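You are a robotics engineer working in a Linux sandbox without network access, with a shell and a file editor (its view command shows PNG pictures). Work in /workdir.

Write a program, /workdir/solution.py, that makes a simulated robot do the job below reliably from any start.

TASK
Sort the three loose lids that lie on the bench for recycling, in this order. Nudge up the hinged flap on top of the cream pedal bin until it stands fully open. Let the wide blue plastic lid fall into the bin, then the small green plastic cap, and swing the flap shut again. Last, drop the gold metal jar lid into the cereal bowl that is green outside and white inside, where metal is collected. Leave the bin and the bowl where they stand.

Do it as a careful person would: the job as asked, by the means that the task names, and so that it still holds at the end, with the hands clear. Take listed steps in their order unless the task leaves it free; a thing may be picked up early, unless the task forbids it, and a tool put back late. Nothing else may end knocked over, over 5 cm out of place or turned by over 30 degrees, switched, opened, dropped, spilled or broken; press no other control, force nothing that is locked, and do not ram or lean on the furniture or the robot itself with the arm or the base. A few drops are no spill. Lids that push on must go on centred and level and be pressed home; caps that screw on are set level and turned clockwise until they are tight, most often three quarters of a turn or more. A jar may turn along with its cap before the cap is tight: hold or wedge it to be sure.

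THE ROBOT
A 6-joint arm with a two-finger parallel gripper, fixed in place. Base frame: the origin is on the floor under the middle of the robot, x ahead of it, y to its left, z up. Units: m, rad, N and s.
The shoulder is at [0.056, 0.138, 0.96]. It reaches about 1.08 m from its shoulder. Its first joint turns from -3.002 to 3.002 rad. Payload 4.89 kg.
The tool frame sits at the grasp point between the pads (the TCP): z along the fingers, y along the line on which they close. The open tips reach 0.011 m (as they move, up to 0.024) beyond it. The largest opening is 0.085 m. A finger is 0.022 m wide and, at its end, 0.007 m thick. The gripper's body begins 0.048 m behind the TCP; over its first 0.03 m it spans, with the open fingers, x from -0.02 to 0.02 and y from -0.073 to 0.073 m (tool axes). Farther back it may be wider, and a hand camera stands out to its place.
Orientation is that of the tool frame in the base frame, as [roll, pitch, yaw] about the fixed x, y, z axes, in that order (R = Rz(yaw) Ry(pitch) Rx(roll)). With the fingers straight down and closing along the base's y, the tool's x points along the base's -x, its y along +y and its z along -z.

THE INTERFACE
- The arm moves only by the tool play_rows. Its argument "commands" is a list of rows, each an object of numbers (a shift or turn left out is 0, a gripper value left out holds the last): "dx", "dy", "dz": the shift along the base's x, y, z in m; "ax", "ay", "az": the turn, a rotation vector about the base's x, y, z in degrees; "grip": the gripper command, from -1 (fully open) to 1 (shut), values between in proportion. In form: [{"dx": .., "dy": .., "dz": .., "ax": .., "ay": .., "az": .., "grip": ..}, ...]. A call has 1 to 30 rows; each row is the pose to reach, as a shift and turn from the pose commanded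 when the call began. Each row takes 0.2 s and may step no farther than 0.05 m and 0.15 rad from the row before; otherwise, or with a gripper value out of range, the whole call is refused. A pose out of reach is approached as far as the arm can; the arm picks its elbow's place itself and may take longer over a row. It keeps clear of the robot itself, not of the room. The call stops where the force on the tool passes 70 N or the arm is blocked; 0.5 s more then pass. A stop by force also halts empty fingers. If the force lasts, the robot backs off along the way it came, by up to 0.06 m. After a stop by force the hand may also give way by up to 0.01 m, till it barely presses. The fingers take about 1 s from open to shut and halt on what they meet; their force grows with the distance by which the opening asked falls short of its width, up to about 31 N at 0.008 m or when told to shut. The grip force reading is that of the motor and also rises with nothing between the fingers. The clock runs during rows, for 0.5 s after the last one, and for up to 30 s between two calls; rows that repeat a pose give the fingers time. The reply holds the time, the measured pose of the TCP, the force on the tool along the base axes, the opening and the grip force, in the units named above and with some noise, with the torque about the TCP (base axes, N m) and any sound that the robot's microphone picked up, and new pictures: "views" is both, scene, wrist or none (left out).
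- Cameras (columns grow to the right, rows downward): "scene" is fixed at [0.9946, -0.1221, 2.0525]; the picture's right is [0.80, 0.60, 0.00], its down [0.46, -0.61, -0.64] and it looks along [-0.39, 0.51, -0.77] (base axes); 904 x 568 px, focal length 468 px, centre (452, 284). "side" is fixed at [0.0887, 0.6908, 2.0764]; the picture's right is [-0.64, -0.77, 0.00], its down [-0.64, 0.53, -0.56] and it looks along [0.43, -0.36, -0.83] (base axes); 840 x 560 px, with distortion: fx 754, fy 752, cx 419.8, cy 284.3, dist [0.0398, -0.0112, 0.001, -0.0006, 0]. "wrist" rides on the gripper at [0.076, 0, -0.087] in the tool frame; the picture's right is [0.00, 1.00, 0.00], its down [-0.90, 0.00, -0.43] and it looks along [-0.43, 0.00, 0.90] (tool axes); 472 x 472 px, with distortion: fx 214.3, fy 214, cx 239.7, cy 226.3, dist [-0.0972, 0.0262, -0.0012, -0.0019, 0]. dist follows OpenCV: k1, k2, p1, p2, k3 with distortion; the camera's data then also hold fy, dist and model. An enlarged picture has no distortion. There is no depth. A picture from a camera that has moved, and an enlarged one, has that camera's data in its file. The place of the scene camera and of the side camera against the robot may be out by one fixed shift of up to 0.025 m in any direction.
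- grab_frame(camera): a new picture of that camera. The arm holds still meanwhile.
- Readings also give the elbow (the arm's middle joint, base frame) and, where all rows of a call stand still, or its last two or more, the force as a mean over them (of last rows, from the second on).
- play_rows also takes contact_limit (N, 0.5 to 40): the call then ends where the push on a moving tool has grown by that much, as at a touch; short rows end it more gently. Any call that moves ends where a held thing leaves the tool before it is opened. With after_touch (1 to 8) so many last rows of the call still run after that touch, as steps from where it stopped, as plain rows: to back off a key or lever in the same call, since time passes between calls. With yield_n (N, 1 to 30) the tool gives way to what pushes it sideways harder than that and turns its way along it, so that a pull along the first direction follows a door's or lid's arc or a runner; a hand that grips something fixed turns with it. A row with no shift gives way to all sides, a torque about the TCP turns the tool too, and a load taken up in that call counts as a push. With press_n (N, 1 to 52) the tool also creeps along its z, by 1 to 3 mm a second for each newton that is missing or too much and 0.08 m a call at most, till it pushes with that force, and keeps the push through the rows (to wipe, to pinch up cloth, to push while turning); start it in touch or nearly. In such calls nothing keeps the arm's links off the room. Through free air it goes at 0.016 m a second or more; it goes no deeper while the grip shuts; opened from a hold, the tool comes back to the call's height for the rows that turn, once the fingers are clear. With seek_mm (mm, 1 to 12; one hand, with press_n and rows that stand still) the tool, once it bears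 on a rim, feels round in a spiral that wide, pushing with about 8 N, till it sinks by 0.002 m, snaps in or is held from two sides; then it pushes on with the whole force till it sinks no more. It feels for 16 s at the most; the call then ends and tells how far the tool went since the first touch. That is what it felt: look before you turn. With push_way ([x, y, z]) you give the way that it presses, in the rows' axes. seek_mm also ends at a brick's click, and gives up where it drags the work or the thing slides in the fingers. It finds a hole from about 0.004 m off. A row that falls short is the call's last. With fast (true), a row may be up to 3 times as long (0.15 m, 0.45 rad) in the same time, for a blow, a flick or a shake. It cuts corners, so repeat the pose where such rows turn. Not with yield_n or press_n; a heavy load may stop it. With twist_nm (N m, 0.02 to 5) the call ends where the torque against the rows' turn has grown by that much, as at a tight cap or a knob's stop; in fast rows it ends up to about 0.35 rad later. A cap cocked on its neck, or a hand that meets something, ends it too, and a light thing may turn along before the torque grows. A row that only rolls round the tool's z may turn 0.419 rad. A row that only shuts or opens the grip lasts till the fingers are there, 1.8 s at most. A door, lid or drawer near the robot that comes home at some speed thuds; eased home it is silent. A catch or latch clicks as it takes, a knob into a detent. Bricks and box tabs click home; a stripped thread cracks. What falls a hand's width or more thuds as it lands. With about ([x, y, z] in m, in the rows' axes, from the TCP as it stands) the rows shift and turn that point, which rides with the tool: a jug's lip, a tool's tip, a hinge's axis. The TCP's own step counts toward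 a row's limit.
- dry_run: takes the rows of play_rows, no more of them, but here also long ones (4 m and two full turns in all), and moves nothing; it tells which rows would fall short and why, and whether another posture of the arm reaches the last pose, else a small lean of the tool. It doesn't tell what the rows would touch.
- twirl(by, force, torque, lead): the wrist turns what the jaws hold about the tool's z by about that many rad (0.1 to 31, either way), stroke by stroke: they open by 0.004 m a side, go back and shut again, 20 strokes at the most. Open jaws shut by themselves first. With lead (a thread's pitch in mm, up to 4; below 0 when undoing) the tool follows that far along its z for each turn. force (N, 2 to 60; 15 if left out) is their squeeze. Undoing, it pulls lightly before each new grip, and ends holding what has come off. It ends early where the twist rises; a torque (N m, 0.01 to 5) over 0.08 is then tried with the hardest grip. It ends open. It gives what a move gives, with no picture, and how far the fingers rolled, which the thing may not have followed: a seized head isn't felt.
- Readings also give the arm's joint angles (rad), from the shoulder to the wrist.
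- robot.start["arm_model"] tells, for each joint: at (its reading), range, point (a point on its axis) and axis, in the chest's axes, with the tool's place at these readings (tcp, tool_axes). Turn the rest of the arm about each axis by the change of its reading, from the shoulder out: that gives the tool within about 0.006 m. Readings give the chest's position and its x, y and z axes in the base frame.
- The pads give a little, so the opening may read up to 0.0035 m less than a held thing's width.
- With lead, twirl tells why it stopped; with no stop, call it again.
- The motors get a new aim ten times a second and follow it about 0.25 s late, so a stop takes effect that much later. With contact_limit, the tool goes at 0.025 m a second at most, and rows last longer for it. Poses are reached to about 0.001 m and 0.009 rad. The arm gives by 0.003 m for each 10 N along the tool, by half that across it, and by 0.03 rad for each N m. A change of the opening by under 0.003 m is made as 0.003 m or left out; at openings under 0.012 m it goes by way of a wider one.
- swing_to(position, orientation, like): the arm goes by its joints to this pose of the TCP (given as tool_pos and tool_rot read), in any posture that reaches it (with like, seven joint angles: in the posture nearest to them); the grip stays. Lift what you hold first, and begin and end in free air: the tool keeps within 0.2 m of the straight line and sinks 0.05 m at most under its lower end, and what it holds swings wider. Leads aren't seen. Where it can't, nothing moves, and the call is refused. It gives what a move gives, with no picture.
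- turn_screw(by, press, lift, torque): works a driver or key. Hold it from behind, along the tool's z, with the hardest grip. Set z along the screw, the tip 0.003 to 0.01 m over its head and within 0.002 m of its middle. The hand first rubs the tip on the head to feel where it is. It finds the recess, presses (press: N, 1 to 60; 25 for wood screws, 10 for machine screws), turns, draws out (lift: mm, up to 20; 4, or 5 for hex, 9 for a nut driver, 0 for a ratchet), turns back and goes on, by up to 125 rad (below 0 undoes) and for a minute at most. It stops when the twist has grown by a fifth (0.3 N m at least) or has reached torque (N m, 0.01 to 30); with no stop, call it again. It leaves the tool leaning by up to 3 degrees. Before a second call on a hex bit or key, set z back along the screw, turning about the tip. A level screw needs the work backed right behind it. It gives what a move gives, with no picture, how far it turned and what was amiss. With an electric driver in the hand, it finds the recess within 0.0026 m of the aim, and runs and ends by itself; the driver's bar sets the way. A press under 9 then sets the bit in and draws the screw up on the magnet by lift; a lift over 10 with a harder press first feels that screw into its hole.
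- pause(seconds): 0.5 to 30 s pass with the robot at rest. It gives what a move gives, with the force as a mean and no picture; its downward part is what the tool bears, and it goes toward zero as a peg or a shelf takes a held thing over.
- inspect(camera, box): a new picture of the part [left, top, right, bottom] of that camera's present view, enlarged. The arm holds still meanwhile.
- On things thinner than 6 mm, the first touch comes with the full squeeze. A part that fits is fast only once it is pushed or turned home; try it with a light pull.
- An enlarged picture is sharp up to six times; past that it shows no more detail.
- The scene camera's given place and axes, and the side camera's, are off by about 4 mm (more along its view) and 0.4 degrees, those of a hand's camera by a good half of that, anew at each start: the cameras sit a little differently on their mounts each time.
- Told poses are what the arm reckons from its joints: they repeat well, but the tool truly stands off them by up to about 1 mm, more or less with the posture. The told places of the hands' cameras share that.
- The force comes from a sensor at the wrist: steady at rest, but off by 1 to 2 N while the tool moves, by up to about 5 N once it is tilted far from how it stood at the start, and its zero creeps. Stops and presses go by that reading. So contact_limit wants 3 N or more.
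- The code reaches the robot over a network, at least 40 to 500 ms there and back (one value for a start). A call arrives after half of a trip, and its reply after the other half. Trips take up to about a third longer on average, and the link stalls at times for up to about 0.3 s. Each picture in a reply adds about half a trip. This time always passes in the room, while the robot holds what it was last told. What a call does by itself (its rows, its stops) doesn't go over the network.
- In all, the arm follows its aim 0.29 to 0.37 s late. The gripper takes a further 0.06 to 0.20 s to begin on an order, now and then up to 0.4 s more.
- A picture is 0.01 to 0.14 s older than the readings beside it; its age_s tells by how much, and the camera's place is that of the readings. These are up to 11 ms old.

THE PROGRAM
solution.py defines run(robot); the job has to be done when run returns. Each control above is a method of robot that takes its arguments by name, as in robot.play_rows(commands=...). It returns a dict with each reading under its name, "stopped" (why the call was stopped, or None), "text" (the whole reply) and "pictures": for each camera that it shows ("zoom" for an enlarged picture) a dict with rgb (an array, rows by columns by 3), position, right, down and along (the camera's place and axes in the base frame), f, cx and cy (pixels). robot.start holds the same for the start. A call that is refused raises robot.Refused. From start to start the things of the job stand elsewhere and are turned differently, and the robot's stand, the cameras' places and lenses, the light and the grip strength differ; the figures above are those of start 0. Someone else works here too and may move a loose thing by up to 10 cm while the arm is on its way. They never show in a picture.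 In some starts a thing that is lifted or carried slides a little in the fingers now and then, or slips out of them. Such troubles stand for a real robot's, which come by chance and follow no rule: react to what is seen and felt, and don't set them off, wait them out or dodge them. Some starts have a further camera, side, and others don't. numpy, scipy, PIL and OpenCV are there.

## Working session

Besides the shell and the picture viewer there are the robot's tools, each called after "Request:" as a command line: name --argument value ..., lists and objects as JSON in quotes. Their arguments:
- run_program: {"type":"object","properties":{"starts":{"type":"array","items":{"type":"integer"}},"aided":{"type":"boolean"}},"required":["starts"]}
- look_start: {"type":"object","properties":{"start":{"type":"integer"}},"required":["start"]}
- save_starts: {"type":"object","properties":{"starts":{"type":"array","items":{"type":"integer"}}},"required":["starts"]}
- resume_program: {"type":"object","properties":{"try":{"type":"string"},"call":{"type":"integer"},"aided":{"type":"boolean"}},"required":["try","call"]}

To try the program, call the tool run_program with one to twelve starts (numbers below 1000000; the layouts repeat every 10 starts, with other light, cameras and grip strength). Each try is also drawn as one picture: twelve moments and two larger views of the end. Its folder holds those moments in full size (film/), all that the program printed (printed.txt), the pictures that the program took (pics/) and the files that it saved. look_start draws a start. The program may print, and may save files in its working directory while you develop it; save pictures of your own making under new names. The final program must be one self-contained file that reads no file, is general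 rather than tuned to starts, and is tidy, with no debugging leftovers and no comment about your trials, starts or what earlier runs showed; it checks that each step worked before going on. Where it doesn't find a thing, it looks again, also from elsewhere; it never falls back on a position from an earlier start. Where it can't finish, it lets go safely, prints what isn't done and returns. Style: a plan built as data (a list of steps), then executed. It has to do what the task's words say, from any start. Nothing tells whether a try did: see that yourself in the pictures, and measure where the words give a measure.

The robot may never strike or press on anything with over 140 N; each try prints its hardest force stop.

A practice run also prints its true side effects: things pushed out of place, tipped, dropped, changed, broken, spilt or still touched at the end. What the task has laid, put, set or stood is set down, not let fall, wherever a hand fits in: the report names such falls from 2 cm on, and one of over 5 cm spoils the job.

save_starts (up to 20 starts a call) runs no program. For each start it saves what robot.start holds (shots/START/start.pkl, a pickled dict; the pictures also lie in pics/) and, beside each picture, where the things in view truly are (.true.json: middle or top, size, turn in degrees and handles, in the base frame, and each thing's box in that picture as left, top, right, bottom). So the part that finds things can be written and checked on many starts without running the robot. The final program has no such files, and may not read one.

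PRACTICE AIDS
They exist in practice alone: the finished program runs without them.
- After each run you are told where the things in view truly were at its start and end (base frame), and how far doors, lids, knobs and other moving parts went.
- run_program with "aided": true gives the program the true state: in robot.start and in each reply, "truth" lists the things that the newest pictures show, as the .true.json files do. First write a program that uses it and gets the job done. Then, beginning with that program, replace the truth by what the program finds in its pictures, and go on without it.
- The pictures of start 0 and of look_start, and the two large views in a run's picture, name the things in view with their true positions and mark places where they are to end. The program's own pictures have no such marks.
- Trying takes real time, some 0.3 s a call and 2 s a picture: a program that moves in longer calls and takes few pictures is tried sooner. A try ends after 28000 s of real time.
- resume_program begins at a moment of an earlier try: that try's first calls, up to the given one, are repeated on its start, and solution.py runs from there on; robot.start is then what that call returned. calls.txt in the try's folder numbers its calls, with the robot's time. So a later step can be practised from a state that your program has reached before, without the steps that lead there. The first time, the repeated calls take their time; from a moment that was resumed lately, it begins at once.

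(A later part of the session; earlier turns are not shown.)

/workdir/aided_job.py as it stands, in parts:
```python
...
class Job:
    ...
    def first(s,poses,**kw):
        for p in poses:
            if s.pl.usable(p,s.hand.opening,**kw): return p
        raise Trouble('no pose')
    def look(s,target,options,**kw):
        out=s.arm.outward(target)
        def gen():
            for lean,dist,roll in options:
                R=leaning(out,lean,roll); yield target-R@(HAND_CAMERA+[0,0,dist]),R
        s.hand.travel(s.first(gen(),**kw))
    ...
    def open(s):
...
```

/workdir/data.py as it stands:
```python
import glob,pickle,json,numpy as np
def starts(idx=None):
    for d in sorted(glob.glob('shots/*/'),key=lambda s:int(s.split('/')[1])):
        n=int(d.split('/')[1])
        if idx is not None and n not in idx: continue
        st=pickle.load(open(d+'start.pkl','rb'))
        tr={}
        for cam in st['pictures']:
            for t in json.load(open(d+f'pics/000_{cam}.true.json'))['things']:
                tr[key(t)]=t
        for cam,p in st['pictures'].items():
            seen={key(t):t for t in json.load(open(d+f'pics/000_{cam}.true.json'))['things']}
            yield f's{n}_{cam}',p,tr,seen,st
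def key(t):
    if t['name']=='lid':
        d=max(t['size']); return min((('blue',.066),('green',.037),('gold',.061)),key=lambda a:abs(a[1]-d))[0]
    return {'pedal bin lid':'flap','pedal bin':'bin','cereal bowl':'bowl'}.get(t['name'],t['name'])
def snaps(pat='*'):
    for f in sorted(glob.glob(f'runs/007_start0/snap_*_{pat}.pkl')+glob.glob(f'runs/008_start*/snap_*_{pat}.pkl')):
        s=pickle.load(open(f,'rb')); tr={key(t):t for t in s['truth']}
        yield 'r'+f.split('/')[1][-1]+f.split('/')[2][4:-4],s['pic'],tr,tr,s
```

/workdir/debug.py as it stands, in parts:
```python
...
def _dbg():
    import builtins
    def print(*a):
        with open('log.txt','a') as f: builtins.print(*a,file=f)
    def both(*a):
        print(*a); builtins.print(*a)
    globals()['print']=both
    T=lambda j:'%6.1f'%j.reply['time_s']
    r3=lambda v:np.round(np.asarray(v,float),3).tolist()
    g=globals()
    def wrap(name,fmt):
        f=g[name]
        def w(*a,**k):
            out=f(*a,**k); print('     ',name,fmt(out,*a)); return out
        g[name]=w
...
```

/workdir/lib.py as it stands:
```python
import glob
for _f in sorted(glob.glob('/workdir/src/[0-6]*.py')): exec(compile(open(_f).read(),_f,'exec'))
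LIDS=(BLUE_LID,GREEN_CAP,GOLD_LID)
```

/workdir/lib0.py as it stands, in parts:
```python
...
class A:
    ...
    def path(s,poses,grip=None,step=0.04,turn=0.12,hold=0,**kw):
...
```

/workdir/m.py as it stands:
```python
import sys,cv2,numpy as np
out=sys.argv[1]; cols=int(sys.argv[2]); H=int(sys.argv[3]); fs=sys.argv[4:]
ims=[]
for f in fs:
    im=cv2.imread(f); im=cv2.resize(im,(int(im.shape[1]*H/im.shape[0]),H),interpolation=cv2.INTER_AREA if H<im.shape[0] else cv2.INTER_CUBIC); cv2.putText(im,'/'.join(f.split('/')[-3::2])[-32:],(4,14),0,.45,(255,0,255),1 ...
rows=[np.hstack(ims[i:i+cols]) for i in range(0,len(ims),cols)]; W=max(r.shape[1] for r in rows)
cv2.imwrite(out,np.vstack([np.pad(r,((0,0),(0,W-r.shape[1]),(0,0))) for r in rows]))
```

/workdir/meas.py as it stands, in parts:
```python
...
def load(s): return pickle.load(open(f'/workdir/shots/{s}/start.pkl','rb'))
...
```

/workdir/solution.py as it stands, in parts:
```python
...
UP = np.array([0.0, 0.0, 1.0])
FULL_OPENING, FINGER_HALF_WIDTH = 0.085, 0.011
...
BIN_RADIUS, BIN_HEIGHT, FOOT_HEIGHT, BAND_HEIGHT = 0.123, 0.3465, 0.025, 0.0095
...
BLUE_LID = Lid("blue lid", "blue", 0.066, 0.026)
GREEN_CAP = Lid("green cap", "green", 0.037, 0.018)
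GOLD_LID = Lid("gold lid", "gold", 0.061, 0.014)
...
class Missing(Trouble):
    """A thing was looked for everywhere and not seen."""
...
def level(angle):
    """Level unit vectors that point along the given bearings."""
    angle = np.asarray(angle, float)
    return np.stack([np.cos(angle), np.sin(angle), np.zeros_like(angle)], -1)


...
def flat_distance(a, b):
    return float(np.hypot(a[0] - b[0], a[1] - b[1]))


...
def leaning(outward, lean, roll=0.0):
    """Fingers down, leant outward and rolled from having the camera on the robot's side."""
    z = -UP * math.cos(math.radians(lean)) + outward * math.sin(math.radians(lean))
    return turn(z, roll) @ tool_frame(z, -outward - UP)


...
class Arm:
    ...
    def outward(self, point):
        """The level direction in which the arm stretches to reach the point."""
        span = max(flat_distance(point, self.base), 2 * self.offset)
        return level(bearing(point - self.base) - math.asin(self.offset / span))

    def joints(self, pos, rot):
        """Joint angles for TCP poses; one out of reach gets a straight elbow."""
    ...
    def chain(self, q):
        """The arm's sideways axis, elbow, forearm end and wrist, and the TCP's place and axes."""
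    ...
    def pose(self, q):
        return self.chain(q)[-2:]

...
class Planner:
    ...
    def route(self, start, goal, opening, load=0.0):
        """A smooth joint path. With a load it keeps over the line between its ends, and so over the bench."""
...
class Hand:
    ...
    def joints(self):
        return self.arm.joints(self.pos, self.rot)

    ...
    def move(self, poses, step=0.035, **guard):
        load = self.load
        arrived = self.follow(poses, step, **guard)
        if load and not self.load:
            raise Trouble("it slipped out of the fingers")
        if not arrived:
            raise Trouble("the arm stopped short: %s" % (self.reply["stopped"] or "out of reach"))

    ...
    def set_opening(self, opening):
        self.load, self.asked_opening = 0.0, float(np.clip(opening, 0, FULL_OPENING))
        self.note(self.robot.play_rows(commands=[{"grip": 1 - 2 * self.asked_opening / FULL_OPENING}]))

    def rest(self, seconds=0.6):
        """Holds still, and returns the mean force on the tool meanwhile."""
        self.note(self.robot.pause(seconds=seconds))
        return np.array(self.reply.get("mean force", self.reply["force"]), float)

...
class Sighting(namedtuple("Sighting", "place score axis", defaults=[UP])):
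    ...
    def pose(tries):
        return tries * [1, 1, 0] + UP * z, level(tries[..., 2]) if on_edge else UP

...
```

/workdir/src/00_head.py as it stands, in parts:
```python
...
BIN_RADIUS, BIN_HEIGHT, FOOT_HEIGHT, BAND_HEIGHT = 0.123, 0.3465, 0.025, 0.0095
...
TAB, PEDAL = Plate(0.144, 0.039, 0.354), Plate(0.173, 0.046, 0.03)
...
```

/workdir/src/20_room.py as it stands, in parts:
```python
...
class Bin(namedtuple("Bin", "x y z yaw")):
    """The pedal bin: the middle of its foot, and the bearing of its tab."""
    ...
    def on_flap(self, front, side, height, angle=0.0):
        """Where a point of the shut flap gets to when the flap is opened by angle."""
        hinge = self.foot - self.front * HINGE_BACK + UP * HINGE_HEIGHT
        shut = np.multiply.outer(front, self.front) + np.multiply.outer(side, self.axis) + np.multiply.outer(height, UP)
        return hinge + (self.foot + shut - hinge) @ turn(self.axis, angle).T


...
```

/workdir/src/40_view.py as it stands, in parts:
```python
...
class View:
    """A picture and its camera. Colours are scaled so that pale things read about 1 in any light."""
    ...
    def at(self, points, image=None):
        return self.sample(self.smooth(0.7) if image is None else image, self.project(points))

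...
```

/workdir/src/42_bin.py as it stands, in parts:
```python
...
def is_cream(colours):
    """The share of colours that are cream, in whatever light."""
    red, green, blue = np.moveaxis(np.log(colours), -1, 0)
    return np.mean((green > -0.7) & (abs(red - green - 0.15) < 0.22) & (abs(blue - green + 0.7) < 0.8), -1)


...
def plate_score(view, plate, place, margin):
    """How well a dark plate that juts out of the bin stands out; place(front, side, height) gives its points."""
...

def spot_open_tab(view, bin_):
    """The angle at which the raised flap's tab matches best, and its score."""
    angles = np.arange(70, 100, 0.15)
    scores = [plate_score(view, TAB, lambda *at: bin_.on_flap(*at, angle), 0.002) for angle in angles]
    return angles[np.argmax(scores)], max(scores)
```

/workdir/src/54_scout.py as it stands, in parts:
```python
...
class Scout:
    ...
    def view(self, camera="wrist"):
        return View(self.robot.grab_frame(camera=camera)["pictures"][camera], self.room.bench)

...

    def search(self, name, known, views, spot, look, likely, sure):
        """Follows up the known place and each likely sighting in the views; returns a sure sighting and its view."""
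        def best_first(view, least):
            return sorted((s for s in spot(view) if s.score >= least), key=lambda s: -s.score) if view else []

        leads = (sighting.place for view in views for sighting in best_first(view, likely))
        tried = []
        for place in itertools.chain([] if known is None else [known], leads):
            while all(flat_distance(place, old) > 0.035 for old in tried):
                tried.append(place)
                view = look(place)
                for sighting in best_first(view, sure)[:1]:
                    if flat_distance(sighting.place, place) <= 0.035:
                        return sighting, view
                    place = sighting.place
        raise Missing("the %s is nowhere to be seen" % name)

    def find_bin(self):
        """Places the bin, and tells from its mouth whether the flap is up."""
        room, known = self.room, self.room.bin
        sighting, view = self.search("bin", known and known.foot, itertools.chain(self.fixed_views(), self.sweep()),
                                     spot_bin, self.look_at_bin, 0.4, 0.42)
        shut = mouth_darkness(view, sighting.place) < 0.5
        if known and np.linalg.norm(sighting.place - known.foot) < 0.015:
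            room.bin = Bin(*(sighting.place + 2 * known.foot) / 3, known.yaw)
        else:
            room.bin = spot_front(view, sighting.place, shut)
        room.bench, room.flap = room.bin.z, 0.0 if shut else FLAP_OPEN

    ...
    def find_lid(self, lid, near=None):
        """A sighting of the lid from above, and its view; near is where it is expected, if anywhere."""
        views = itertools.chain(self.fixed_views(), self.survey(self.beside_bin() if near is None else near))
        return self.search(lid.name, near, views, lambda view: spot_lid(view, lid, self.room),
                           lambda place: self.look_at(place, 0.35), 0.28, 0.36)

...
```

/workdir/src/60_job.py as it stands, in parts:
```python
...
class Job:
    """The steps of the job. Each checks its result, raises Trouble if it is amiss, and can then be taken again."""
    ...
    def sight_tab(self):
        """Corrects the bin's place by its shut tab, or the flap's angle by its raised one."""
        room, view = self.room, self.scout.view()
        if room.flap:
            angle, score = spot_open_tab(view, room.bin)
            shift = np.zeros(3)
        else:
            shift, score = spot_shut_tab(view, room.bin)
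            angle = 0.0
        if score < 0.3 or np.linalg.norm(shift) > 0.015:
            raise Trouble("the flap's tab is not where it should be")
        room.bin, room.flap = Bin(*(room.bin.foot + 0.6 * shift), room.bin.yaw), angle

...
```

Request:
run_program --starts '[21,22,23,24,25,26]'

```text
start 21: the program ran to its end; ended at 241 s after 117 calls; force stops 0; side effects: none; picture: runs/011_start21/film.png
truly, at the start (base frame, m): pedal bin lid middle [0.623, -0.268, 1.263], turned to -0.0 degrees (shut 0.0, open 94.0); lid middle [0.269, -0.622, 0.913], turned -135.0 degrees; pedal bin middle [0.622, -0.269, 1.072], turned 135.0 degrees; lid middle [0.382, -0.453, 0.909], turned -135.0 degrees; lid middle [0.339, -0.552, 0.907], turned -135.0 degrees; cereal bowl middle [0.61, -0.578, 0.934], turned 126.0 degrees; pedal middle [0.728, -0.163, 0.939], turned to -0.0 degrees (shut 0.0, open 6.0)
truly, at the end (base frame, m): pedal bin lid middle [0.623, -0.268, 1.263], turned to -0.0 degrees (shut 0.0, open 94.0); lid middle [0.565, -0.22, 0.937], turned -143.0 degrees; pedal bin middle [0.622, -0.269, 1.072], turned 135.0 degrees; lid middle [0.656, -0.264, 0.933], turned -45.0 degrees; lid middle [0.611, -0.58, 0.915], turned -115.0 degrees; cereal bowl middle [0.61, -0.578, 0.934], turned 126.0 degrees; kettle lid middle [0.845, -0.611, 1.115], turned to -0.0 degrees (shut 0.0, open 82.0); kitchen scale tare button middle [0.614, -0.82, 0.919], slid to -0.0 (shut 0.0, open 0.002); mug middle [0.721, -0.41, 0.947], turned -165.0 degrees; kettle middle [0.865, -0.591, 1.014], turned 45.0 degrees; kitchen scale middle [0.714, -0.841, 0.909], turned -135.0 degrees; kettle base middle [0.843, -0.614, 0.911], turned 45.0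 degrees; sink stopper middle [0.445, -0.912, 0.917], turned -135.0 degrees; mug middle [0.304, -0.841, 0.947], turned 65.0 degrees; measuring jug middle [0.601, -0.997, 0.972], turned -135.0 degrees; kettle base plug middle [0.925, -0.826, 1.06], turned -135.0 degrees
truly, parts that move: pedal bin lid turns from 0 (shut) to 94 (open) degrees: -0 at the start, -0 to 94 on the way, -0 at the end; pedal turns from 0 (shut) to 6 (open) degrees: -0 at the start, -0 to -0 on the way, -0 at the end; kettle lid turns from 0 (shut) to 82 (open) degrees: -0 at the start, -0 to -0 on the way, -0 at the end; kitchen scale tare button slides from 0 (shut) to 2 (open) mm: -0 at the start, -0 to -0 on the way, -0 at the end; towel drawer slides from 0 (shut) to 380 (open) mm: 0 at the start, 0 to 0 on the way, 0 at the end; toaster browning dial turns from 0 (shut) to 250 (open) degrees: 100 at the start, 100 to 100 on the way, 100 at the end; toaster cancel button slides from 0 (shut) to 2 (open) mm: -0 at the start, -0 to -0 on the way, -0 at the end; toaster lever slides from 0 (shut) to 76 (open) mm: -0 at the start, -0 to -0 on the way, -0 at the end
All steps are done.

start 22: the program ran to its end; ended at 294 s after 161 calls; force stops 0; side effects: none; picture: runs/011_start22/film.png
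truly, at the start (base frame, m): pedal bin lid middle [0.515, 0.517, 1.263], turned to -0.0 degrees (shut 0.0, open 94.0); lid middle [0.87, 0.163, 0.913], turned -45.0 degrees; pedal bin middle [0.516, 0.516, 1.072], turned -135.0 degrees; lid middle [0.7, 0.276, 0.909], turned -45.0 degrees; lid middle [0.799, 0.233, 0.907], turned -45.0 degrees; cereal bowl middle [0.873, 0.416, 0.934], turned 59.0 degrees
truly, at the end (base frame, m): pedal bin lid middle [0.621, 0.412, 1.374], turned to 94.0 degrees (shut 0.0, open 94.0); lid middle [0.526, 0.545, 0.937], turned -81.0 degrees; pedal bin middle [0.516, 0.516, 1.072], turned -135.0 degrees; lid middle [0.685, 0.552, 0.918], turned 99.0 degrees; lid middle [0.799, 0.233, 0.907], turned -45.0 degrees; cereal bowl middle [0.873, 0.416, 0.934], turned 59.0 degrees; teaspoon middle [1.096, -0.106, 0.907], turned -45.0 degrees
truly, parts that move: pedal bin lid turns from 0 (shut) to 94 (open) degrees: -0 at the start, -0 to 94 on the way, 94 at the end; kettle lid turns from 0 (shut) to 82 (open) degrees: -0 at the start, -0 to -0 on the way, -0 at the end; kitchen scale tare button slides from 0 (shut) to 2 (open) mm: -0 at the start, -0 to -0 on the way, -0 at the end; pedal turns from 0 (shut) to 6 (open) degrees: -0 at the start, -0 to -0 on the way, -0 at the end; toaster browning dial turns from 0 (shut) to 250 (open) degrees: 100 at the start, 100 to 100 on the way, 100 at the end; toaster cancel button slides from 0 (shut) to 2 (open) mm: -0 at the start, -0 to -0 on the way, -0 at the end; toaster lever slides from 0 (shut) to 76 (open) mm: -0 at the start, -0 to -0 on the way, -0 at the end; cutlery drawer slides from 0 (shut) to 380 (open) mm: 0.1 at the start, 0.1 to 0.1 on the way, 0.1 at the end
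Trying to let the green cap fall into the bin: it slipped out of the fingers.
Trying to let the green cap fall into the bin: the green cap is nowhere to be seen.
Trying to let the green cap fall into the bin: the green cap is nowhere to be seen.
Trying to let the green cap fall into the bin: the green cap is nowhere to be seen.
Trying to let the green cap fall into the bin: the green cap is nowhere to be seen.
Trying to let the green cap fall into the bin: the green cap is nowhere to be seen.
Not done: let the green cap fall into the bin; shut the flap; drop the gold lid into the bowl.

start 23: the program ran to its end; ended at 279 s after 116 calls; force stops 0; side effects: none; picture: runs/011_start23/film.png
truly, at the start (base frame, m): pedal bin lid middle [0.674, 0.132, 1.263], turned to -0.0 degrees (shut 0.0, open 94.0); lid middle [0.73, -0.35, 0.913], turned -90.0 degrees; pedal bin middle [0.674, 0.131, 1.072], turned 176.0 degrees; lid middle [0.69, -0.15, 0.909], turned -90.0 degrees; lid middle [0.73, -0.25, 0.907], turned -90.0 degrees; cereal bowl middle [0.927, -0.249, 0.934], turned 66.0 degrees; pedal middle [0.684, 0.281, 0.939], turned to -0.0 degrees (shut 0.0, open 6.0)
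truly, at the end (base frame, m): pedal bin lid middle [0.674, 0.132, 1.263], turned to -0.0 degrees (shut 0.0, open 94.0); lid middle [0.6, 0.136, 0.937], turned -104.0 degrees; pedal bin middle [0.674, 0.131, 1.072], turned 176.0 degrees; lid middle [0.725, 0.179, 0.933], turned -81.0 degrees; lid middle [0.93, -0.251, 0.915], turned -85.0 degrees; cereal bowl middle [0.927, -0.249, 0.934], turned 66.0 degrees; mug middle [0.91, -0.48, 0.947], turned 110.0 degrees; sink stopper middle [1.06, -0.43, 0.917], turned -90.0 degrees; kitchen scale tare button middle [1.114, -0.245, 0.919], slid to -0.0 (shut 0.0, open 0.002); measuring jug middle [1.23, -0.38, 0.972], turned -90.0 degrees; kitchen scale middle [1.2, -0.19, 0.909], turned -90.0 degrees
truly, parts that move: pedal bin lid turns from 0 (shut) to 94 (open) degrees: -0 at the start, -0 to 94 on the way, -0 at the end; pedal turns from 0 (shut) to 6 (open) degrees: -0 at the start, -0 to -0 on the way, -0 at the end; kitchen scale tare button slides from 0 (shut) to 2 (open) mm: -0 at the start, -0 to -0 on the way, -0 at the end; kettle lid turns from 0 (shut) to 82 (open) degrees: -0 at the start, -0 to -0 on the way, -0 at the end; toaster browning dial turns from 0 (shut) to 250 (open) degrees: 100 at the start, 100 to 100 on the way, 100 at the end; toaster cancel button slides from 0 (shut) to 2 (open) mm: -0 at the start, -0 to -0 on the way, -0 at the end
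All steps are done.

start 24: the program ran to its end; ended at 329 s after 158 calls; force stops 0; side effects: none; picture: runs/011_start24/film.png
truly, at the start (base frame, m): pedal bin lid middle [0.515, 0.446, 1.263], turned to -0.0 degrees (shut 0.0, open 94.0); lid middle [0.87, 0.092, 0.913], turned -45.0 degrees; pedal bin middle [0.516, 0.445, 1.072], turned -135.0 degrees; lid middle [0.7, 0.205, 0.909], turned -45.0 degrees; lid middle [0.799, 0.163, 0.907], turned -45.0 degrees; cereal bowl middle [0.81, 0.347, 0.934], turned -143.0 degrees
truly, at the end (base frame, m): pedal bin lid middle [0.516, 0.446, 1.263], turned to -0.0 degrees (shut 0.0, open 94.0); lid middle [0.519, 0.47, 0.937], turned 15.0 degrees; pedal bin middle [0.516, 0.445, 1.072], turned -135.0 degrees; lid middle [0.521, 0.476, 0.959], turned 22.0 degrees; lid middle [0.813, 0.349, 0.915], turned -31.0 degrees; cereal bowl middle [0.81, 0.347, 0.934], turned -143.0 degrees; kitchen scale tare button middle [1.067, 0.438, 0.919], slid to -0.0 (shut 0.0, open 0.002); mug middle [1.089, 0.127, 0.947], turned 155.0 degrees; kettle lid middle [0.858, 0.668, 1.115], turned to -0.0 degrees (shut 0.0, open 82.0); mug middle [0.658, 0.544, 0.947], turned -75.0 degrees; sink stopper middle [1.16, 0.269, 0.917], turned -45.0 degrees; kitchen scale middle [1.089, 0.537, 0.909], turned -45.0 degrees; kettle middle [0.839, 0.688, 1.014], turned 135.0 degrees
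truly, parts that move: pedal bin lid turns from 0 (shut) to 94 (open) degrees: -0 at the start, -0 to 94 on the way, -0 at the end; kettle lid turns from 0 (shut) to 82 (open) degrees: -0 at the start, -0 to -0 on the way, -0 at the end; kitchen scale tare button slides from 0 (shut) to 2 (open) mm: -0 at the start, -0 to -0 on the way, -0 at the end; pedal turns from 0 (shut) to 6 (open) degrees: -0 at the start, -0 to -0 on the way, -0 at the end; toaster browning dial turns from 0 (shut) to 250 (open) degrees: 100 at the start, 100 to 100 on the way, 100 at the end; toaster cancel button slides from 0 (shut) to 2 (open) mm: -0 at the start, -0 to -0 on the way, -0 at the end; toaster lever slides from 0 (shut) to 76 (open) mm: -0 at the start, -0 to -0 on the way, -0 at the end; cutlery drawer slides from 0 (shut) to 380 (open) mm: 0.1 at the start, 0.1 to 0.1 on the way, 0.1 at the end
Trying to open the flap fully: the flap did not stay fully open.
All steps are done.

start 25: the program ran to its end; ended at 273 s after 119 calls; force stops 0; side effects: none; picture: runs/011_start25/film.png
truly, at the start (base frame, m): pedal bin lid middle [0.404, 0.533, 1.263], turned to -0.0 degrees (shut 0.0, open 94.0); lid middle [0.87, 0.163, 0.913], turned -45.0 degrees; pedal bin middle [0.405, 0.532, 1.072], turned -138.0 degrees; lid middle [0.7, 0.276, 0.909], turned -45.0 degrees; lid middle [0.799, 0.233, 0.907], turned -45.0 degrees; cereal bowl middle [0.81, 0.447, 0.934], turned 88.0 degrees
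truly, at the end (base frame, m): pedal bin lid middle [0.504, 0.422, 1.374], turned to 94.0 degrees (shut 0.0, open 94.0); lid middle [0.411, 0.569, 0.937], turned -6.0 degrees; pedal bin middle [0.405, 0.532, 1.072], turned -138.0 degrees; lid middle [0.39, 0.556, 0.959], turned -45.0 degrees; lid middle [0.799, 0.233, 0.907], turned -45.0 degrees; cereal bowl middle [0.81, 0.447, 0.934], turned 88.0 degrees
truly, parts that move: pedal bin lid turns from 0 (shut) to 94 (open) degrees: -0 at the start, -0 to 94 on the way, 94 at the end; kettle lid turns from 0 (shut) to 82 (open) degrees: -0 at the start, -0 to -0 on the way, -0 at the end; kitchen scale tare button slides from 0 (shut) to 2 (open) mm: -0 at the start, -0 to -0 on the way, -0 at the end; towel drawer slides from 0 (shut) to 380 (open) mm: 0 at the start, 0 to 0 on the way, 0 at the end; pedal turns from 0 (shut) to 6 (open) degrees: -0 at the start, -0 to -0 on the way, -0 at the end; toaster browning dial turns from 0 (shut) to 250 (open) degrees: 100 at the start, 100 to 100 on the way, 100 at the end; toaster cancel button slides from 0 (shut) to 2 (open) mm: -0 at the start, -0 to -0 on the way, -0 at the end
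Trying to shut the flap: the flap's tab is not where it should be.
Trying to shut the flap: the flap's tab is not where it should be.
Trying to shut the flap: the flap's tab is not where it should be.
Trying to shut the flap: the flap's tab is not where it should be.
Trying to shut the flap: the flap's tab is not where it should be.
Trying to shut the flap: the flap's tab is not where it should be.
Not done: shut the flap; drop the gold lid into the bowl.

start 26: the program ran to its end; ended at 232 s after 109 calls; force stops 0; side effects: none; picture: runs/011_start26/film.png
truly, at the start (base frame, m): pedal bin lid middle [0.672, 0.05, 1.263], turned to -0.0 degrees (shut 0.0, open 94.0); lid middle [0.73, -0.5, 0.913], turned -90.0 degrees; pedal bin middle [0.672, 0.051, 1.072], turned -10.0 degrees; lid middle [0.69, -0.3, 0.909], turned -90.0 degrees; lid middle [0.73, -0.4, 0.907], turned -90.0 degrees; cereal bowl middle [0.938, -0.405, 0.934], turned -43.0 degrees; pedal middle [0.646, -0.097, 0.939], turned to -0.0 degrees (shut 0.0, open 6.0)
truly, at the end (base frame, m): pedal bin lid middle [0.672, 0.05, 1.263], turned to -0.0 degrees (shut 0.0, open 94.0); lid middle [0.687, 0.031, 0.937], turned -27.0 degrees; pedal bin middle [0.672, 0.051, 1.072], turned -10.0 degrees; lid middle [0.596, 0.037, 0.942], turned -91.0 degrees; lid middle [0.955, -0.416, 0.923], turned -86.0 degrees; cereal bowl middle [0.938, -0.405, 0.934], turned -43.0 degrees; mug middle [0.91, -0.63, 0.947], turned 110.0 degrees; kitchen scale tare button middle [1.114, -0.395, 0.919], slid to -0.0 (shut 0.0, open 0.002); sink stopper middle [1.06, -0.58, 0.917], turned -90.0 degrees; measuring jug middle [1.23, -0.53, 0.972], turned -90.0 degrees; kitchen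 scale middle [1.2, -0.34, 0.909], turned -90.0 degrees; kettle lid middle [1.129, -0.085, 1.115], turned to -0.0 degrees (shut 0.0, open 82.0)
truly, parts that move: pedal bin lid turns from 0 (shut) to 94 (open) degrees: -0 at the start, -0 to 94 on the way, -0 at the end; pedal turns from 0 (shut) to 6 (open) degrees: -0 at the start, -0 to -0 on the way, -0 at the end; kitchen scale tare button slides from 0 (shut) to 2 (open) mm: -0 at the start, -0 to -0 on the way, -0 at the end; kettle lid turns from 0 (shut) to 82 (open) degrees: -0 at the start, -0 to -0 on the way, -0 at the end; cutlery drawer slides from 0 (shut) to 380 (open) mm: 0.1 at the start, 0.1 to 0.1 on the way, 0.1 at the end; towel drawer slides from 0 (shut) to 380 (open) mm: 0 at the start, 0 to 0 on the way, 0 at the end
All steps are done.
```

```bash
cd /workdir; for s in 22; do echo == $s; sed -n '14,60p' runs/011_start$s/log.txt | cut -c1-150; done; for s in 24 25; do echo == $s; grep -E 'tab|fork|stop |front|spot_bin|Trying' runs/011_start$s/log.txt | cut -c1-150 | head -24; done; ls runs/011_start25/pics | head -50 | tr '\n' ' '
```

```text
== 22
      spot_lid [0.87, 0.164, 0.913] 0.56 [1.081, 0.194, 0.933] 0.30E17 eye[0.87, 0.16, 1.26]
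      choose_grasp [0.87, 0.164, 0.913] w0.066 cl165 tilt-15
      spot_lid [0.87, 0.16, 0.913] 0.60 eye[0.84, 0.05, 1.05]
 108.2 [0.8699, 0.1617, 0.9128] F [0.1, 0.0, 1.4] w 0.0851 stopped in row 14: the force on the tool changed by as much  []
 111.3 grip [0.869, 0.159, 0.922] 0.0657
      mouth 1.00
 125.9 [0.4995, 0.5281, 1.326] F [1.3, 1.5, 1.1] w 0.0851  ['heard: thud']
      spot_lid [0.701, 0.275, 0.909] 0.69 eye[0.86, -0.15, 2.03]
      spot_lid [0.699, 0.275, 0.909] 0.59 eye[0.7, 0.28, 1.26]
      choose_grasp [0.699, 0.275, 0.909] w0.037 cl120 tilt0
      spot_lid [0.699, 0.274, 0.909] 0.63 eye[0.63, 0.24, 1.07]
 156.1 [0.6987, 0.274, 0.9191] F [-0.4, 0.3, 1.2] w 0.0574 stopped in row 10: the force on the tool changed by as much  []
 159.3 grip [0.699, 0.274, 0.925] 0.0361
 166.2 [0.6931, 0.2773, 1.4222] F [0.8, 0.5, 0.7] w 0.0232 stopped in row 10: the held thing left the tool; the command ['heard: thud, thud']
Trying to let the green cap fall into the bin: it slipped out of the fingers.
      spot_lid [0.684, 0.551, 0.919] 0.34E5 eye[0.7, 0.28, 1.26]
      spot_lid  eye[0.86, -0.15, 2.03]
      spot_lid  eye[0.07, 0.62, 2.02]
      spot_lid  eye[0.7, 0.28, 1.36]
      spot_lid  eye[0.72, 0.31, 1.32]
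      spot_lid  eye[0.79, 0.09, 1.35]
      spot_lid  eye[0.88, 0.15, 1.32]
      spot_lid  eye[0.8, -0.1, 1.32]
Trying to let the green cap fall into the bin: the green cap is nowhere to be seen.
      spot_lid [0.684, 0.55, 0.919] 0.33E5 eye[0.7, 0.27, 1.26]
      spot_lid  eye[0.86, -0.15, 2.03]
      spot_lid  eye[0.07, 0.62, 2.02]
      spot_lid  eye[0.7, 0.28, 1.36]
      spot_lid  eye[0.72, 0.31, 1.32]
      spot_lid  eye[0.79, 0.09, 1.35]
      spot_lid  eye[0.88, 0.15, 1.32]
      spot_lid  eye[0.8, -0.1, 1.32]
Trying to let the green cap fall into the bin: the green cap is nowhere to be seen.
      spot_lid [0.684, 0.55, 0.919] 0.33E6 eye[0.7, 0.28, 1.26]
      spot_lid  eye[0.86, -0.15, 2.03]
      spot_lid  eye[0.07, 0.62, 2.02]
      spot_lid  eye[0.7, 0.27, 1.36]
      spot_lid  eye[0.72, 0.31, 1.32]
      spot_lid  eye[0.79, 0.09, 1.35]
      spot_lid  eye[0.88, 0.15, 1.32]
      spot_lid  eye[0.8, -0.1, 1.32]
Trying to let the green cap fall into the bin: the green cap is nowhere to be seen.
      spot_lid [0.684, 0.55, 0.919] 0.33E5 eye[0.7, 0.28, 1.26]
      spot_lid  eye[0.86, -0.15, 2.03]
      spot_lid  eye[0.07, 0.62, 2.02]
      spot_lid  eye[0.7, 0.28, 1.36]
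      spot_lid  eye[0.72, 0.31, 1.32]
== 24
      spot_bin [0.52, 0.442, 0.908] 0.58 [0.525, 0.422, 0.935] 0.21 eye[0.8, -0.54, 2.25]
      spot_bin [0.513, 0.446, 0.901] 0.66 [0.512, 0.444, 0.905] 0.22 eye[0.3, 0.27, 1.48]
      spot_front 134.0
      spot_bin [0.513, 0.446, 0.901] 0.66 [0.512, 0.444, 0.905] 0.22 eye[0.29, 0.28, 1.47]
      choose_fork [1.0, 0.0, 30.0, 0.0, 0.0, 0.0]
      spot_shut_tab [-0.001, 0.001, 0.0] 0.49
      stop 98.5
      spot_open_tab 74.4 0.39
Trying to open the flap fully: the flap did not stay fully open.
      spot_bin [0.515, 0.447, 0.897] 0.66 [0.699, 0.158, 0.838] 0.22 eye[0.29, 0.28, 1.47]
      choose_fork [1.0, 0.0, 30.0, 0.0, 0.0, 0.0]
      spot_open_tab 94.8 0.46
      stop 98.0
      spot_open_tab 94.6 0.41
      spot_bin [0.515, 0.447, 0.897] 0.66 [0.61, 0.216, 0.859] 0.22 eye[0.29, 0.28, 1.47]
      choose_fork [1.0, 0.0, 30.0, 0.0, 0.0, 0.0]
      spot_open_tab 94.6 0.46
      spot_shut_tab [-0.001, 0.001, 0.002] 0.49
== 25
      spot_bin [0.401, 0.536, 0.915] 0.57 [0.675, -0.092, 0.678] 0.19 eye[1.44, -0.22, 2.1]
      spot_bin [0.404, 0.531, 0.898] 0.63 [0.742, 0.731, 0.842] 0.17 eye[0.22, 0.32, 1.48]
      spot_front 131.0
      spot_bin [0.405, 0.531, 0.898] 0.63 [0.862, 0.796, 0.777] 0.19 eye[0.22, 0.32, 1.47]
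      choose_fork [1.0, 0.0, 0.0, 0.0, 0.0, -24.0]
      spot_shut_tab [-0.003, 0.003, 0.003] 0.49
      stop 96.5
      spot_open_tab 94.2 0.31
      spot_bin [0.405, 0.53, 0.898] 0.67 [1.168, 0.343, 0.772] 0.27 eye[0.22, 0.32, 1.47]
      choose_fork [1.0, 0.0, 0.0, 0.0, 0.0, -24.0]
      spot_open_tab 93.6 0.29
Trying to shut the flap: the flap's tab is not where it should be.
      spot_bin [0.405, 0.531, 0.898] 0.67 [1.17, 0.344, 0.769] 0.24 eye[0.22, 0.32, 1.47]
      choose_fork [1.0, 0.0, 0.0, 0.0, 0.0, -24.0]
      spot_open_tab 93.4 0.30
Trying to shut the flap: the flap's tab is not where it should be.
      spot_bin [0.405, 0.531, 0.898] 0.67 [1.167, 0.345, 0.772] 0.23 eye[0.22, 0.32, 1.47]
      choose_fork [1.0, 0.0, 0.0, 0.0, 0.0, -24.0]
      spot_open_tab 93.3 0.29
Trying to shut the flap: the flap's tab is not where it should be.
      spot_bin [0.405, 0.53, 0.898] 0.67 [1.154, 0.345, 0.776] 0.22 eye[0.22, 0.32, 1.47]
      choose_fork [1.0, 0.0, 0.0, 0.0, 0.0, -24.0]
      spot_open_tab 93.3 0.29
Trying to shut the flap: the flap's tab is not where it should be.
000_scene.json 000_scene.png 000_side.json 000_side.png 000_wrist.json 000_wrist.png 003_scene.json 003_scene.png 006_wrist.json 006_wrist.png 007_scene.json 007_scene.png 009_wrist.json 009_wrist.png 012_wrist.json 012_wrist.png 016_wrist.json 016_wrist.png 046_wrist.json 046_wrist.png 048_scene.json 048_scene.png 051_wrist.json 051_wrist.png 058_wrist.json 058_wrist.png 070_wrist.json 070_wrist.png 074_scene.json 074_scene.png 078_wrist.json 078_wrist.png 084_wrist.json 084_wrist.png 096_wrist.json 096_wrist.png 100_wrist.json 100_wrist.png 104_wrist.json 104_wrist.png 109_wrist.json 109_wrist.png 114_wrist.json 114_wrist.png 119_wrist.json 119_wrist.png 123_wrist.json 123_wrist.png 128_wrist.json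 128_wrist.png 
```

```bash
cd /workdir && ls runs/011_start24/pics runs/011_start22/pics | grep png | tr '\n' ' '; cat runs/011_start25/pics/046_wrist.json | head -c 600; python3 m.py v/a.png 3 472 runs/011_start25/pics/046_wrist.png runs/011_start25/pics/104_wrist.png $(ls runs/011_start24/pics/*wrist.png | sed -n '6p;8p;9p') $(ls runs/011_start22/pics/*wrist.png | sed -n '12p')
```

```text
000_scene.png 000_side.png 000_wrist.png 003_scene.png 005_wrist.png 007_scene.png 009_wrist.png 012_wrist.png 017_wrist.png 053_wrist.png 055_scene.png 058_wrist.png 066_wrist.png 079_wrist.png 083_scene.png 087_wrist.png 093_wrist.png 107_wrist.png 108_scene.png 109_side.png 111_wrist.png 113_wrist.png 116_wrist.png 118_wrist.png 120_wrist.png 125_wrist.png 126_scene.png 127_side.png 129_wrist.png 131_wrist.png 134_wrist.png 136_wrist.png 138_wrist.png 143_wrist.png 144_scene.png 145_side.png 147_wrist.png 149_wrist.png 151_wrist.png 154_wrist.png 156_wrist.png 160_wrist.png 161_scene.png 162_side.png 164_wrist.png 166_wrist.png 168_wrist.png 170_wrist.png 173_wrist.png 177_wrist.png 178_scene.png 179_side.png 181_wrist.png 183_wrist.png 185_wrist.png 187_wrist.png 190_wrist.png 000_scene.png 000_side.png 000_wrist.png 003_scene.png 005_wrist.png 006_scene.png 008_wrist.png 011_wrist.png 015_wrist.png 053_wrist.png 059_wrist.png 064_wrist.png 095_wrist.png 097_scene.png 099_wrist.png 106_wrist.png 117_wrist.png 121_scene.png 124_wrist.png 130_wrist.png 141_wrist.png 145_wrist.png 150_wrist.png 159_wrist.png 161_scene.png 164_wrist.png 170_wrist.png 179_wrist.png 188_wrist.png {"position": [0.343, 0.3185, 1.5776], "right": [0.6106, -0.7184, 0.3333], "down": [-0.1293, -0.5055, -0.8531], "along": [0.7813, 0.4778, -0.4016], "f": 214.3, "cx": 239.7, "cy": 226.3, "fy": 214.0, "dist":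 [-0.0972, 0.0262, -0.0012, -0.0019, 0], "model": "radial", "age_s": 0.024}
```

View /workdir/v/a.png

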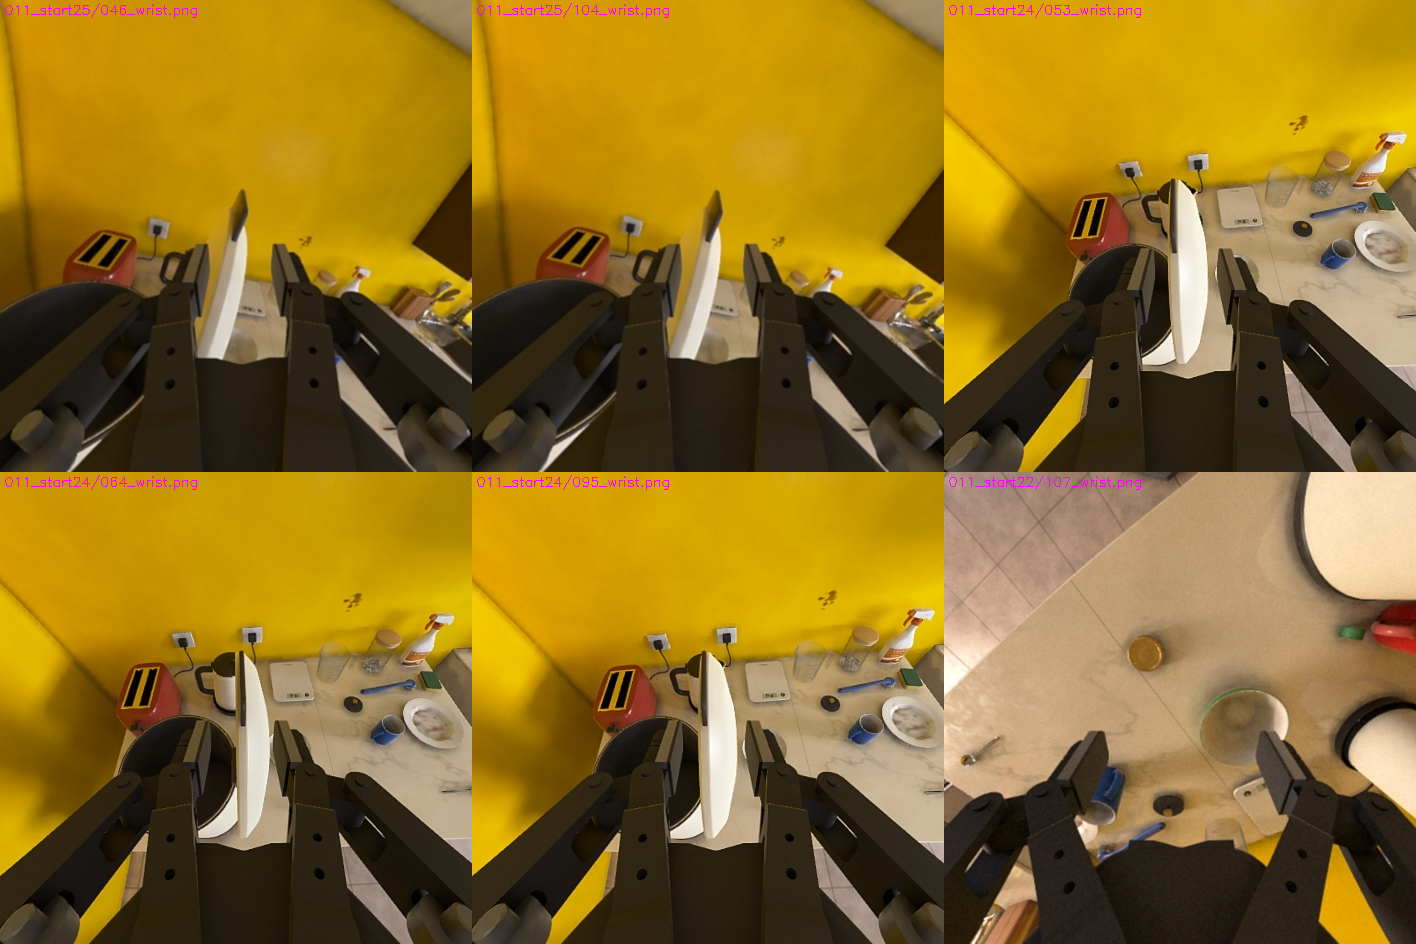

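```bash
cd /workdir && cat >> data.py <<'E'
def pic(path):
    import cv2
    p=json.load(open(path[:-4]+'.json')); p['rgb']=cv2.imread(path)[...,::-1].copy(); return p
E
cat > to.py <<'E'
from data import *
from lib import *
def rim(view,b,a,h):
    ang=np.radians(np.arange(20,100,8)); side=np.sign((view.eye-b.foot)@b.axis)
    return is_cream(view.at(b.on_flap(BIN_RADIUS*np.cos(ang),side*BIN_RADIUS*np.sin(ang),np.full(len(ang),h),a)))
cases=[(n,p,Bin(*s['bin'])) for n,p,tr,_,s in snaps('opened_wrist')]
for r,ks,b in ((25,(46,104),Bin(.403,.533,.8995,np.radians(131))),(24,(53,64,95),Bin(.5125,.4465,.901,np.radians(134)))):
    cases+=[(f'{r}_{k}',pic(f'runs/011_start{r}/pics/{k:03d}_wrist.png'),b) for k in ks]
A=np.arange(70,100,.15)
for n,p,b in cases:
    v=View(p,.9); t=np.array([plate_score(v,TAB,lambda *at:b.on_flap(*at,a),.002) for a in A])
    out=n+' '
    for h in (.352,.355):
        c=np.array([rim(v,b,a,h) for a in A]); s=t*(.3+.7*c); i=s.argmax(); out+='| %.1f t%.2f c%.2f wrong %.2f '%(A[i],t[i],c[i],s[abs(A-94)>3].max())
    print(out)
E
python3 to.py
```

```text
r0_04_opened_wrist | 94.2 t0.51 c0.80 wrong 0.13 | 94.2 t0.51 c0.80 wrong 0.12 
r1_04_opened_wrist | 94.5 t0.39 c0.50 wrong 0.02 | 94.5 t0.39 c0.50 wrong 0.02 
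r2_04_opened_wrist | 93.3 t0.43 c0.60 wrong 0.09 | 93.3 t0.43 c0.60 wrong 0.10 
r3_04_opened_wrist | 93.9 t0.39 c0.50 wrong 0.03 | 93.9 t0.39 c0.50 wrong 0.03 
r4_04_opened_wrist | 94.0 t0.47 c1.00 wrong 0.12 | 94.0 t0.47 c1.00 wrong 0.12 
r5_04_opened_wrist | 93.4 t0.41 c0.50 wrong 0.02 | 93.4 t0.41 c0.50 wrong 0.02 
r6_04_opened_wrist | 93.6 t0.45 c0.60 wrong 0.03 | 93.6 t0.45 c0.60 wrong 0.03 
r7_04_opened_wrist | 93.6 t0.47 c1.00 wrong 0.16 | 93.6 t0.47 c1.00 wrong 0.17 
r8_04_opened_wrist | 94.6 t0.42 c0.50 wrong 0.03 | 94.6 t0.42 c0.50 wrong 0.03 
r9_04_opened_wrist | 94.2 t0.45 c0.70 wrong 0.09 | 94.2 t0.45 c0.70 wrong 0.11 
25_46 | 94.2 t0.30 c0.50 wrong 0.03 | 94.2 t0.30 c0.50 wrong 0.03 
25_104 | 93.9 t0.29 c0.50 wrong 0.03 | 93.9 t0.29 c0.50 wrong 0.03 
24_53 | 94.9 t0.36 c1.00 wrong 0.15 | 94.9 t0.36 c1.00 wrong 0.17 
24_64 | 94.9 t0.46 c1.00 wrong 0.12 | 94.9 t0.46 c1.00 wrong 0.13 
24_95 | 94.8 t0.41 c1.00 wrong 0.15 | 94.8 t0.41 c1.00 wrong 0.15 
```

```bash
cd /workdir && cat > ed.py <<'E'
def sub(f,a,b):
    f='/workdir/src/'+f; s=open(f).read(); assert s.count(a)==1,(f,a,s.count(a)); open(f,'w').write(s.replace(a,b))
def between(f,a,z,b):
    f='/workdir/src/'+f; s=open(f).read(); i=s.index(a); j=s.index(z,i) if z else len(s); open(f,'w').write(s[:i]+b+s[j:])
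E
python3 - <<'E'
from ed import *
between('42_bin.py','def spot_open_tab',None,'''def spot_open_tab(view, bin_):
    """The angle at which the raised flap's tab, with the cream rim that leads up to it, matches best, and its score."""
    rim = level(np.radians(np.arange(22, 60, 8)) * np.sign((view.eye - bin_.foot) @ bin_.axis)) * BIN_RADIUS

    def score(angle):
        cream = is_cream(view.at(bin_.on_flap(*(rim + UP * TAB.height).T, angle)))
        return plate_score(view, TAB, lambda *at: bin_.on_flap(*at, angle), 0.002) * (0.3 + 0.7 * cream)

    angle = max(np.arange(70, 100, 0.15), key=score)
    return angle, score(angle)


''')
sub('60_job.py','if score < 0.3 or np','if score < 0.2 or np')
between('54_scout.py','    def search(','    def find_bin','''    def search(self, name, known, views, spot, look, likely, sure):
        """Looks closely at the known place and at each likely sighting, until one is sure. Returns it and its view."""
        def best_first(view):
            return sorted((s for s in spot(view) if s.score >= likely), key=lambda s: -s.score) if view else []

        tried = []
        for leads in itertools.chain([[] if known is None else [known]], ([s.place for s in best_first(v)] for v in views)):
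            while leads:
                place = leads.pop(0)
                if all(flat_distance(place, old) > 0.035 for old in tried):
                    tried.append(place)
                    view = look(place)
                    sightings = best_first(view)
                    if sightings and sightings[0].score >= sure and flat_distance(sightings[0].place, place) <= 0.035:
                        return sightings[0], view
                    leads = [s.place for s in sightings] + leads
        raise Missing("the %s is nowhere to be seen" % name)

''')
sub('54_scout.py','0.35), 0.28, 0.36)','0.35), 0.2, 0.35)')
E
python3 to.py >/dev/null; cat > stress.py <<'E'


def run(robot):
    job=Job(robot); hand,room=job.hand,job.room
    rng=np.random.default_rng(int(abs(robot.start['tool_pos'][1])*1e4)+int(robot.start['pictures']['scene']['rgb'][::7,::7].sum())%9973)
    truth={}
    g0=job.scout.view
    def view(camera='wrist'):
        rep=robot.grab_frame(camera=camera); truth['n']=truth.get('n',0)+1
        for t in rep['truth']:
            if t['name']=='lid':
                lid=min((BLUE_LID,GREEN_CAP,GOLD_LID),key=lambda l:abs(l.diameter-max(t['size']))); truth[lid.name]=(t['centre'],t.get('tilt'))
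        return View(rep['pictures'][camera],room.bench)
    job.scout.view=view
    def tries(f,n=4):
        for i in range(n):
            try: f(); return True
            except (Trouble,robot.Refused) as e:
                LOG('  trouble %.0f'%hand.reply['time_s'],e); hand.rest(1.0)
                if isinstance(e,Missing) and i>0: break
        return False
    tries(job.rise); tries(job.find_things); tries(job.open_flap)
    alive=[GREEN_CAP,BLUE_LID,GOLD_LID]; res=[]
    for lid in [GREEN_CAP,BLUE_LID,GOLD_LID]*CYCLES:
        if lid not in alive: continue
        truth.pop(lid.name,None); t0=hand.reply['time_s']; first=[]
        def pick():
            try: s=job.find_lid(lid)
            finally:
                if not first and lid.name in truth: first.append(truth[lid.name]); LOG('  TRUE',lid.name,truth[lid.name])
            job.pick(lid,*s)
        LOG('CYCLE',lid.name,'%.0f'%t0)
        ok=tries(pick,5); res.append('%s %s %s %.0fs'%(lid.colour,'ok' if ok else 'FAIL',first[0] if first else None,hand.reply['time_s']-t0)); LOG('RESULT',res[-1])
        if not ok: alive.remove(lid); continue
        try:
            mouth=room.bin.foot+room.bin.front*.02+UP*(BIN_HEIGHT+.08)
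            goal=(mouth,leaning(job.arm.outward(mouth),40)) if lid is not GOLD_LID else (room.bowl+UP*.2,leaning(job.arm.outward(room.bowl),20))
            path=job.planner.route(hand.joints,job.arm.joints(*goal),hand.opening,hand.load); P,R=job.arm.pose(path)
            n=int(np.argmax(np.hypot(*(P-room.bin.foot)[:,:2].T)<.16)) if lid is not GOLD_LID else 159
            k=int(rng.integers(2,max(n,4))); hand.move(list(zip(P[1:k+1],R[1:k+1])),.03); hand.set_opening(FULL_OPENING); LOG('  dropped from',hand.pos.round(2))
        except Trouble as e: LOG('  carry',e)
        hand.rest(2.0)
    import builtins; builtins.print(sum('ok' in r for r in res),'ok;',[r for r in res if 'FAIL' in r])
CYCLES=4
E
sed -i "s/    globals()\['print'\]=both/    globals()['print']=both; globals()['LOG']=print/" debug.py
cat > build.sh <<'E'
#!/bin/bash
cd /workdir; cat src/*.py > solution.py; [ -n "$1" ] && cat debug.py >> solution.py; [ "$1" = s ] && cat stress.py >> solution.py; python3 -c "import solution" && wc -l solution.py
E
./build.sh d; grep -n '' runs/011_start22/calls.txt | sed -n 100,106p
```

```text
1196 solution.py
100:100 198.5 s grab_frame
101:101 198.9 s grab_frame
102:102 199.3 s grab_frame
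103:103 203.2 s play_rows
104:104 203.4 s grab_frame
105:105 206.1 s play_rows
106:106 206.3 s grab_frame
```

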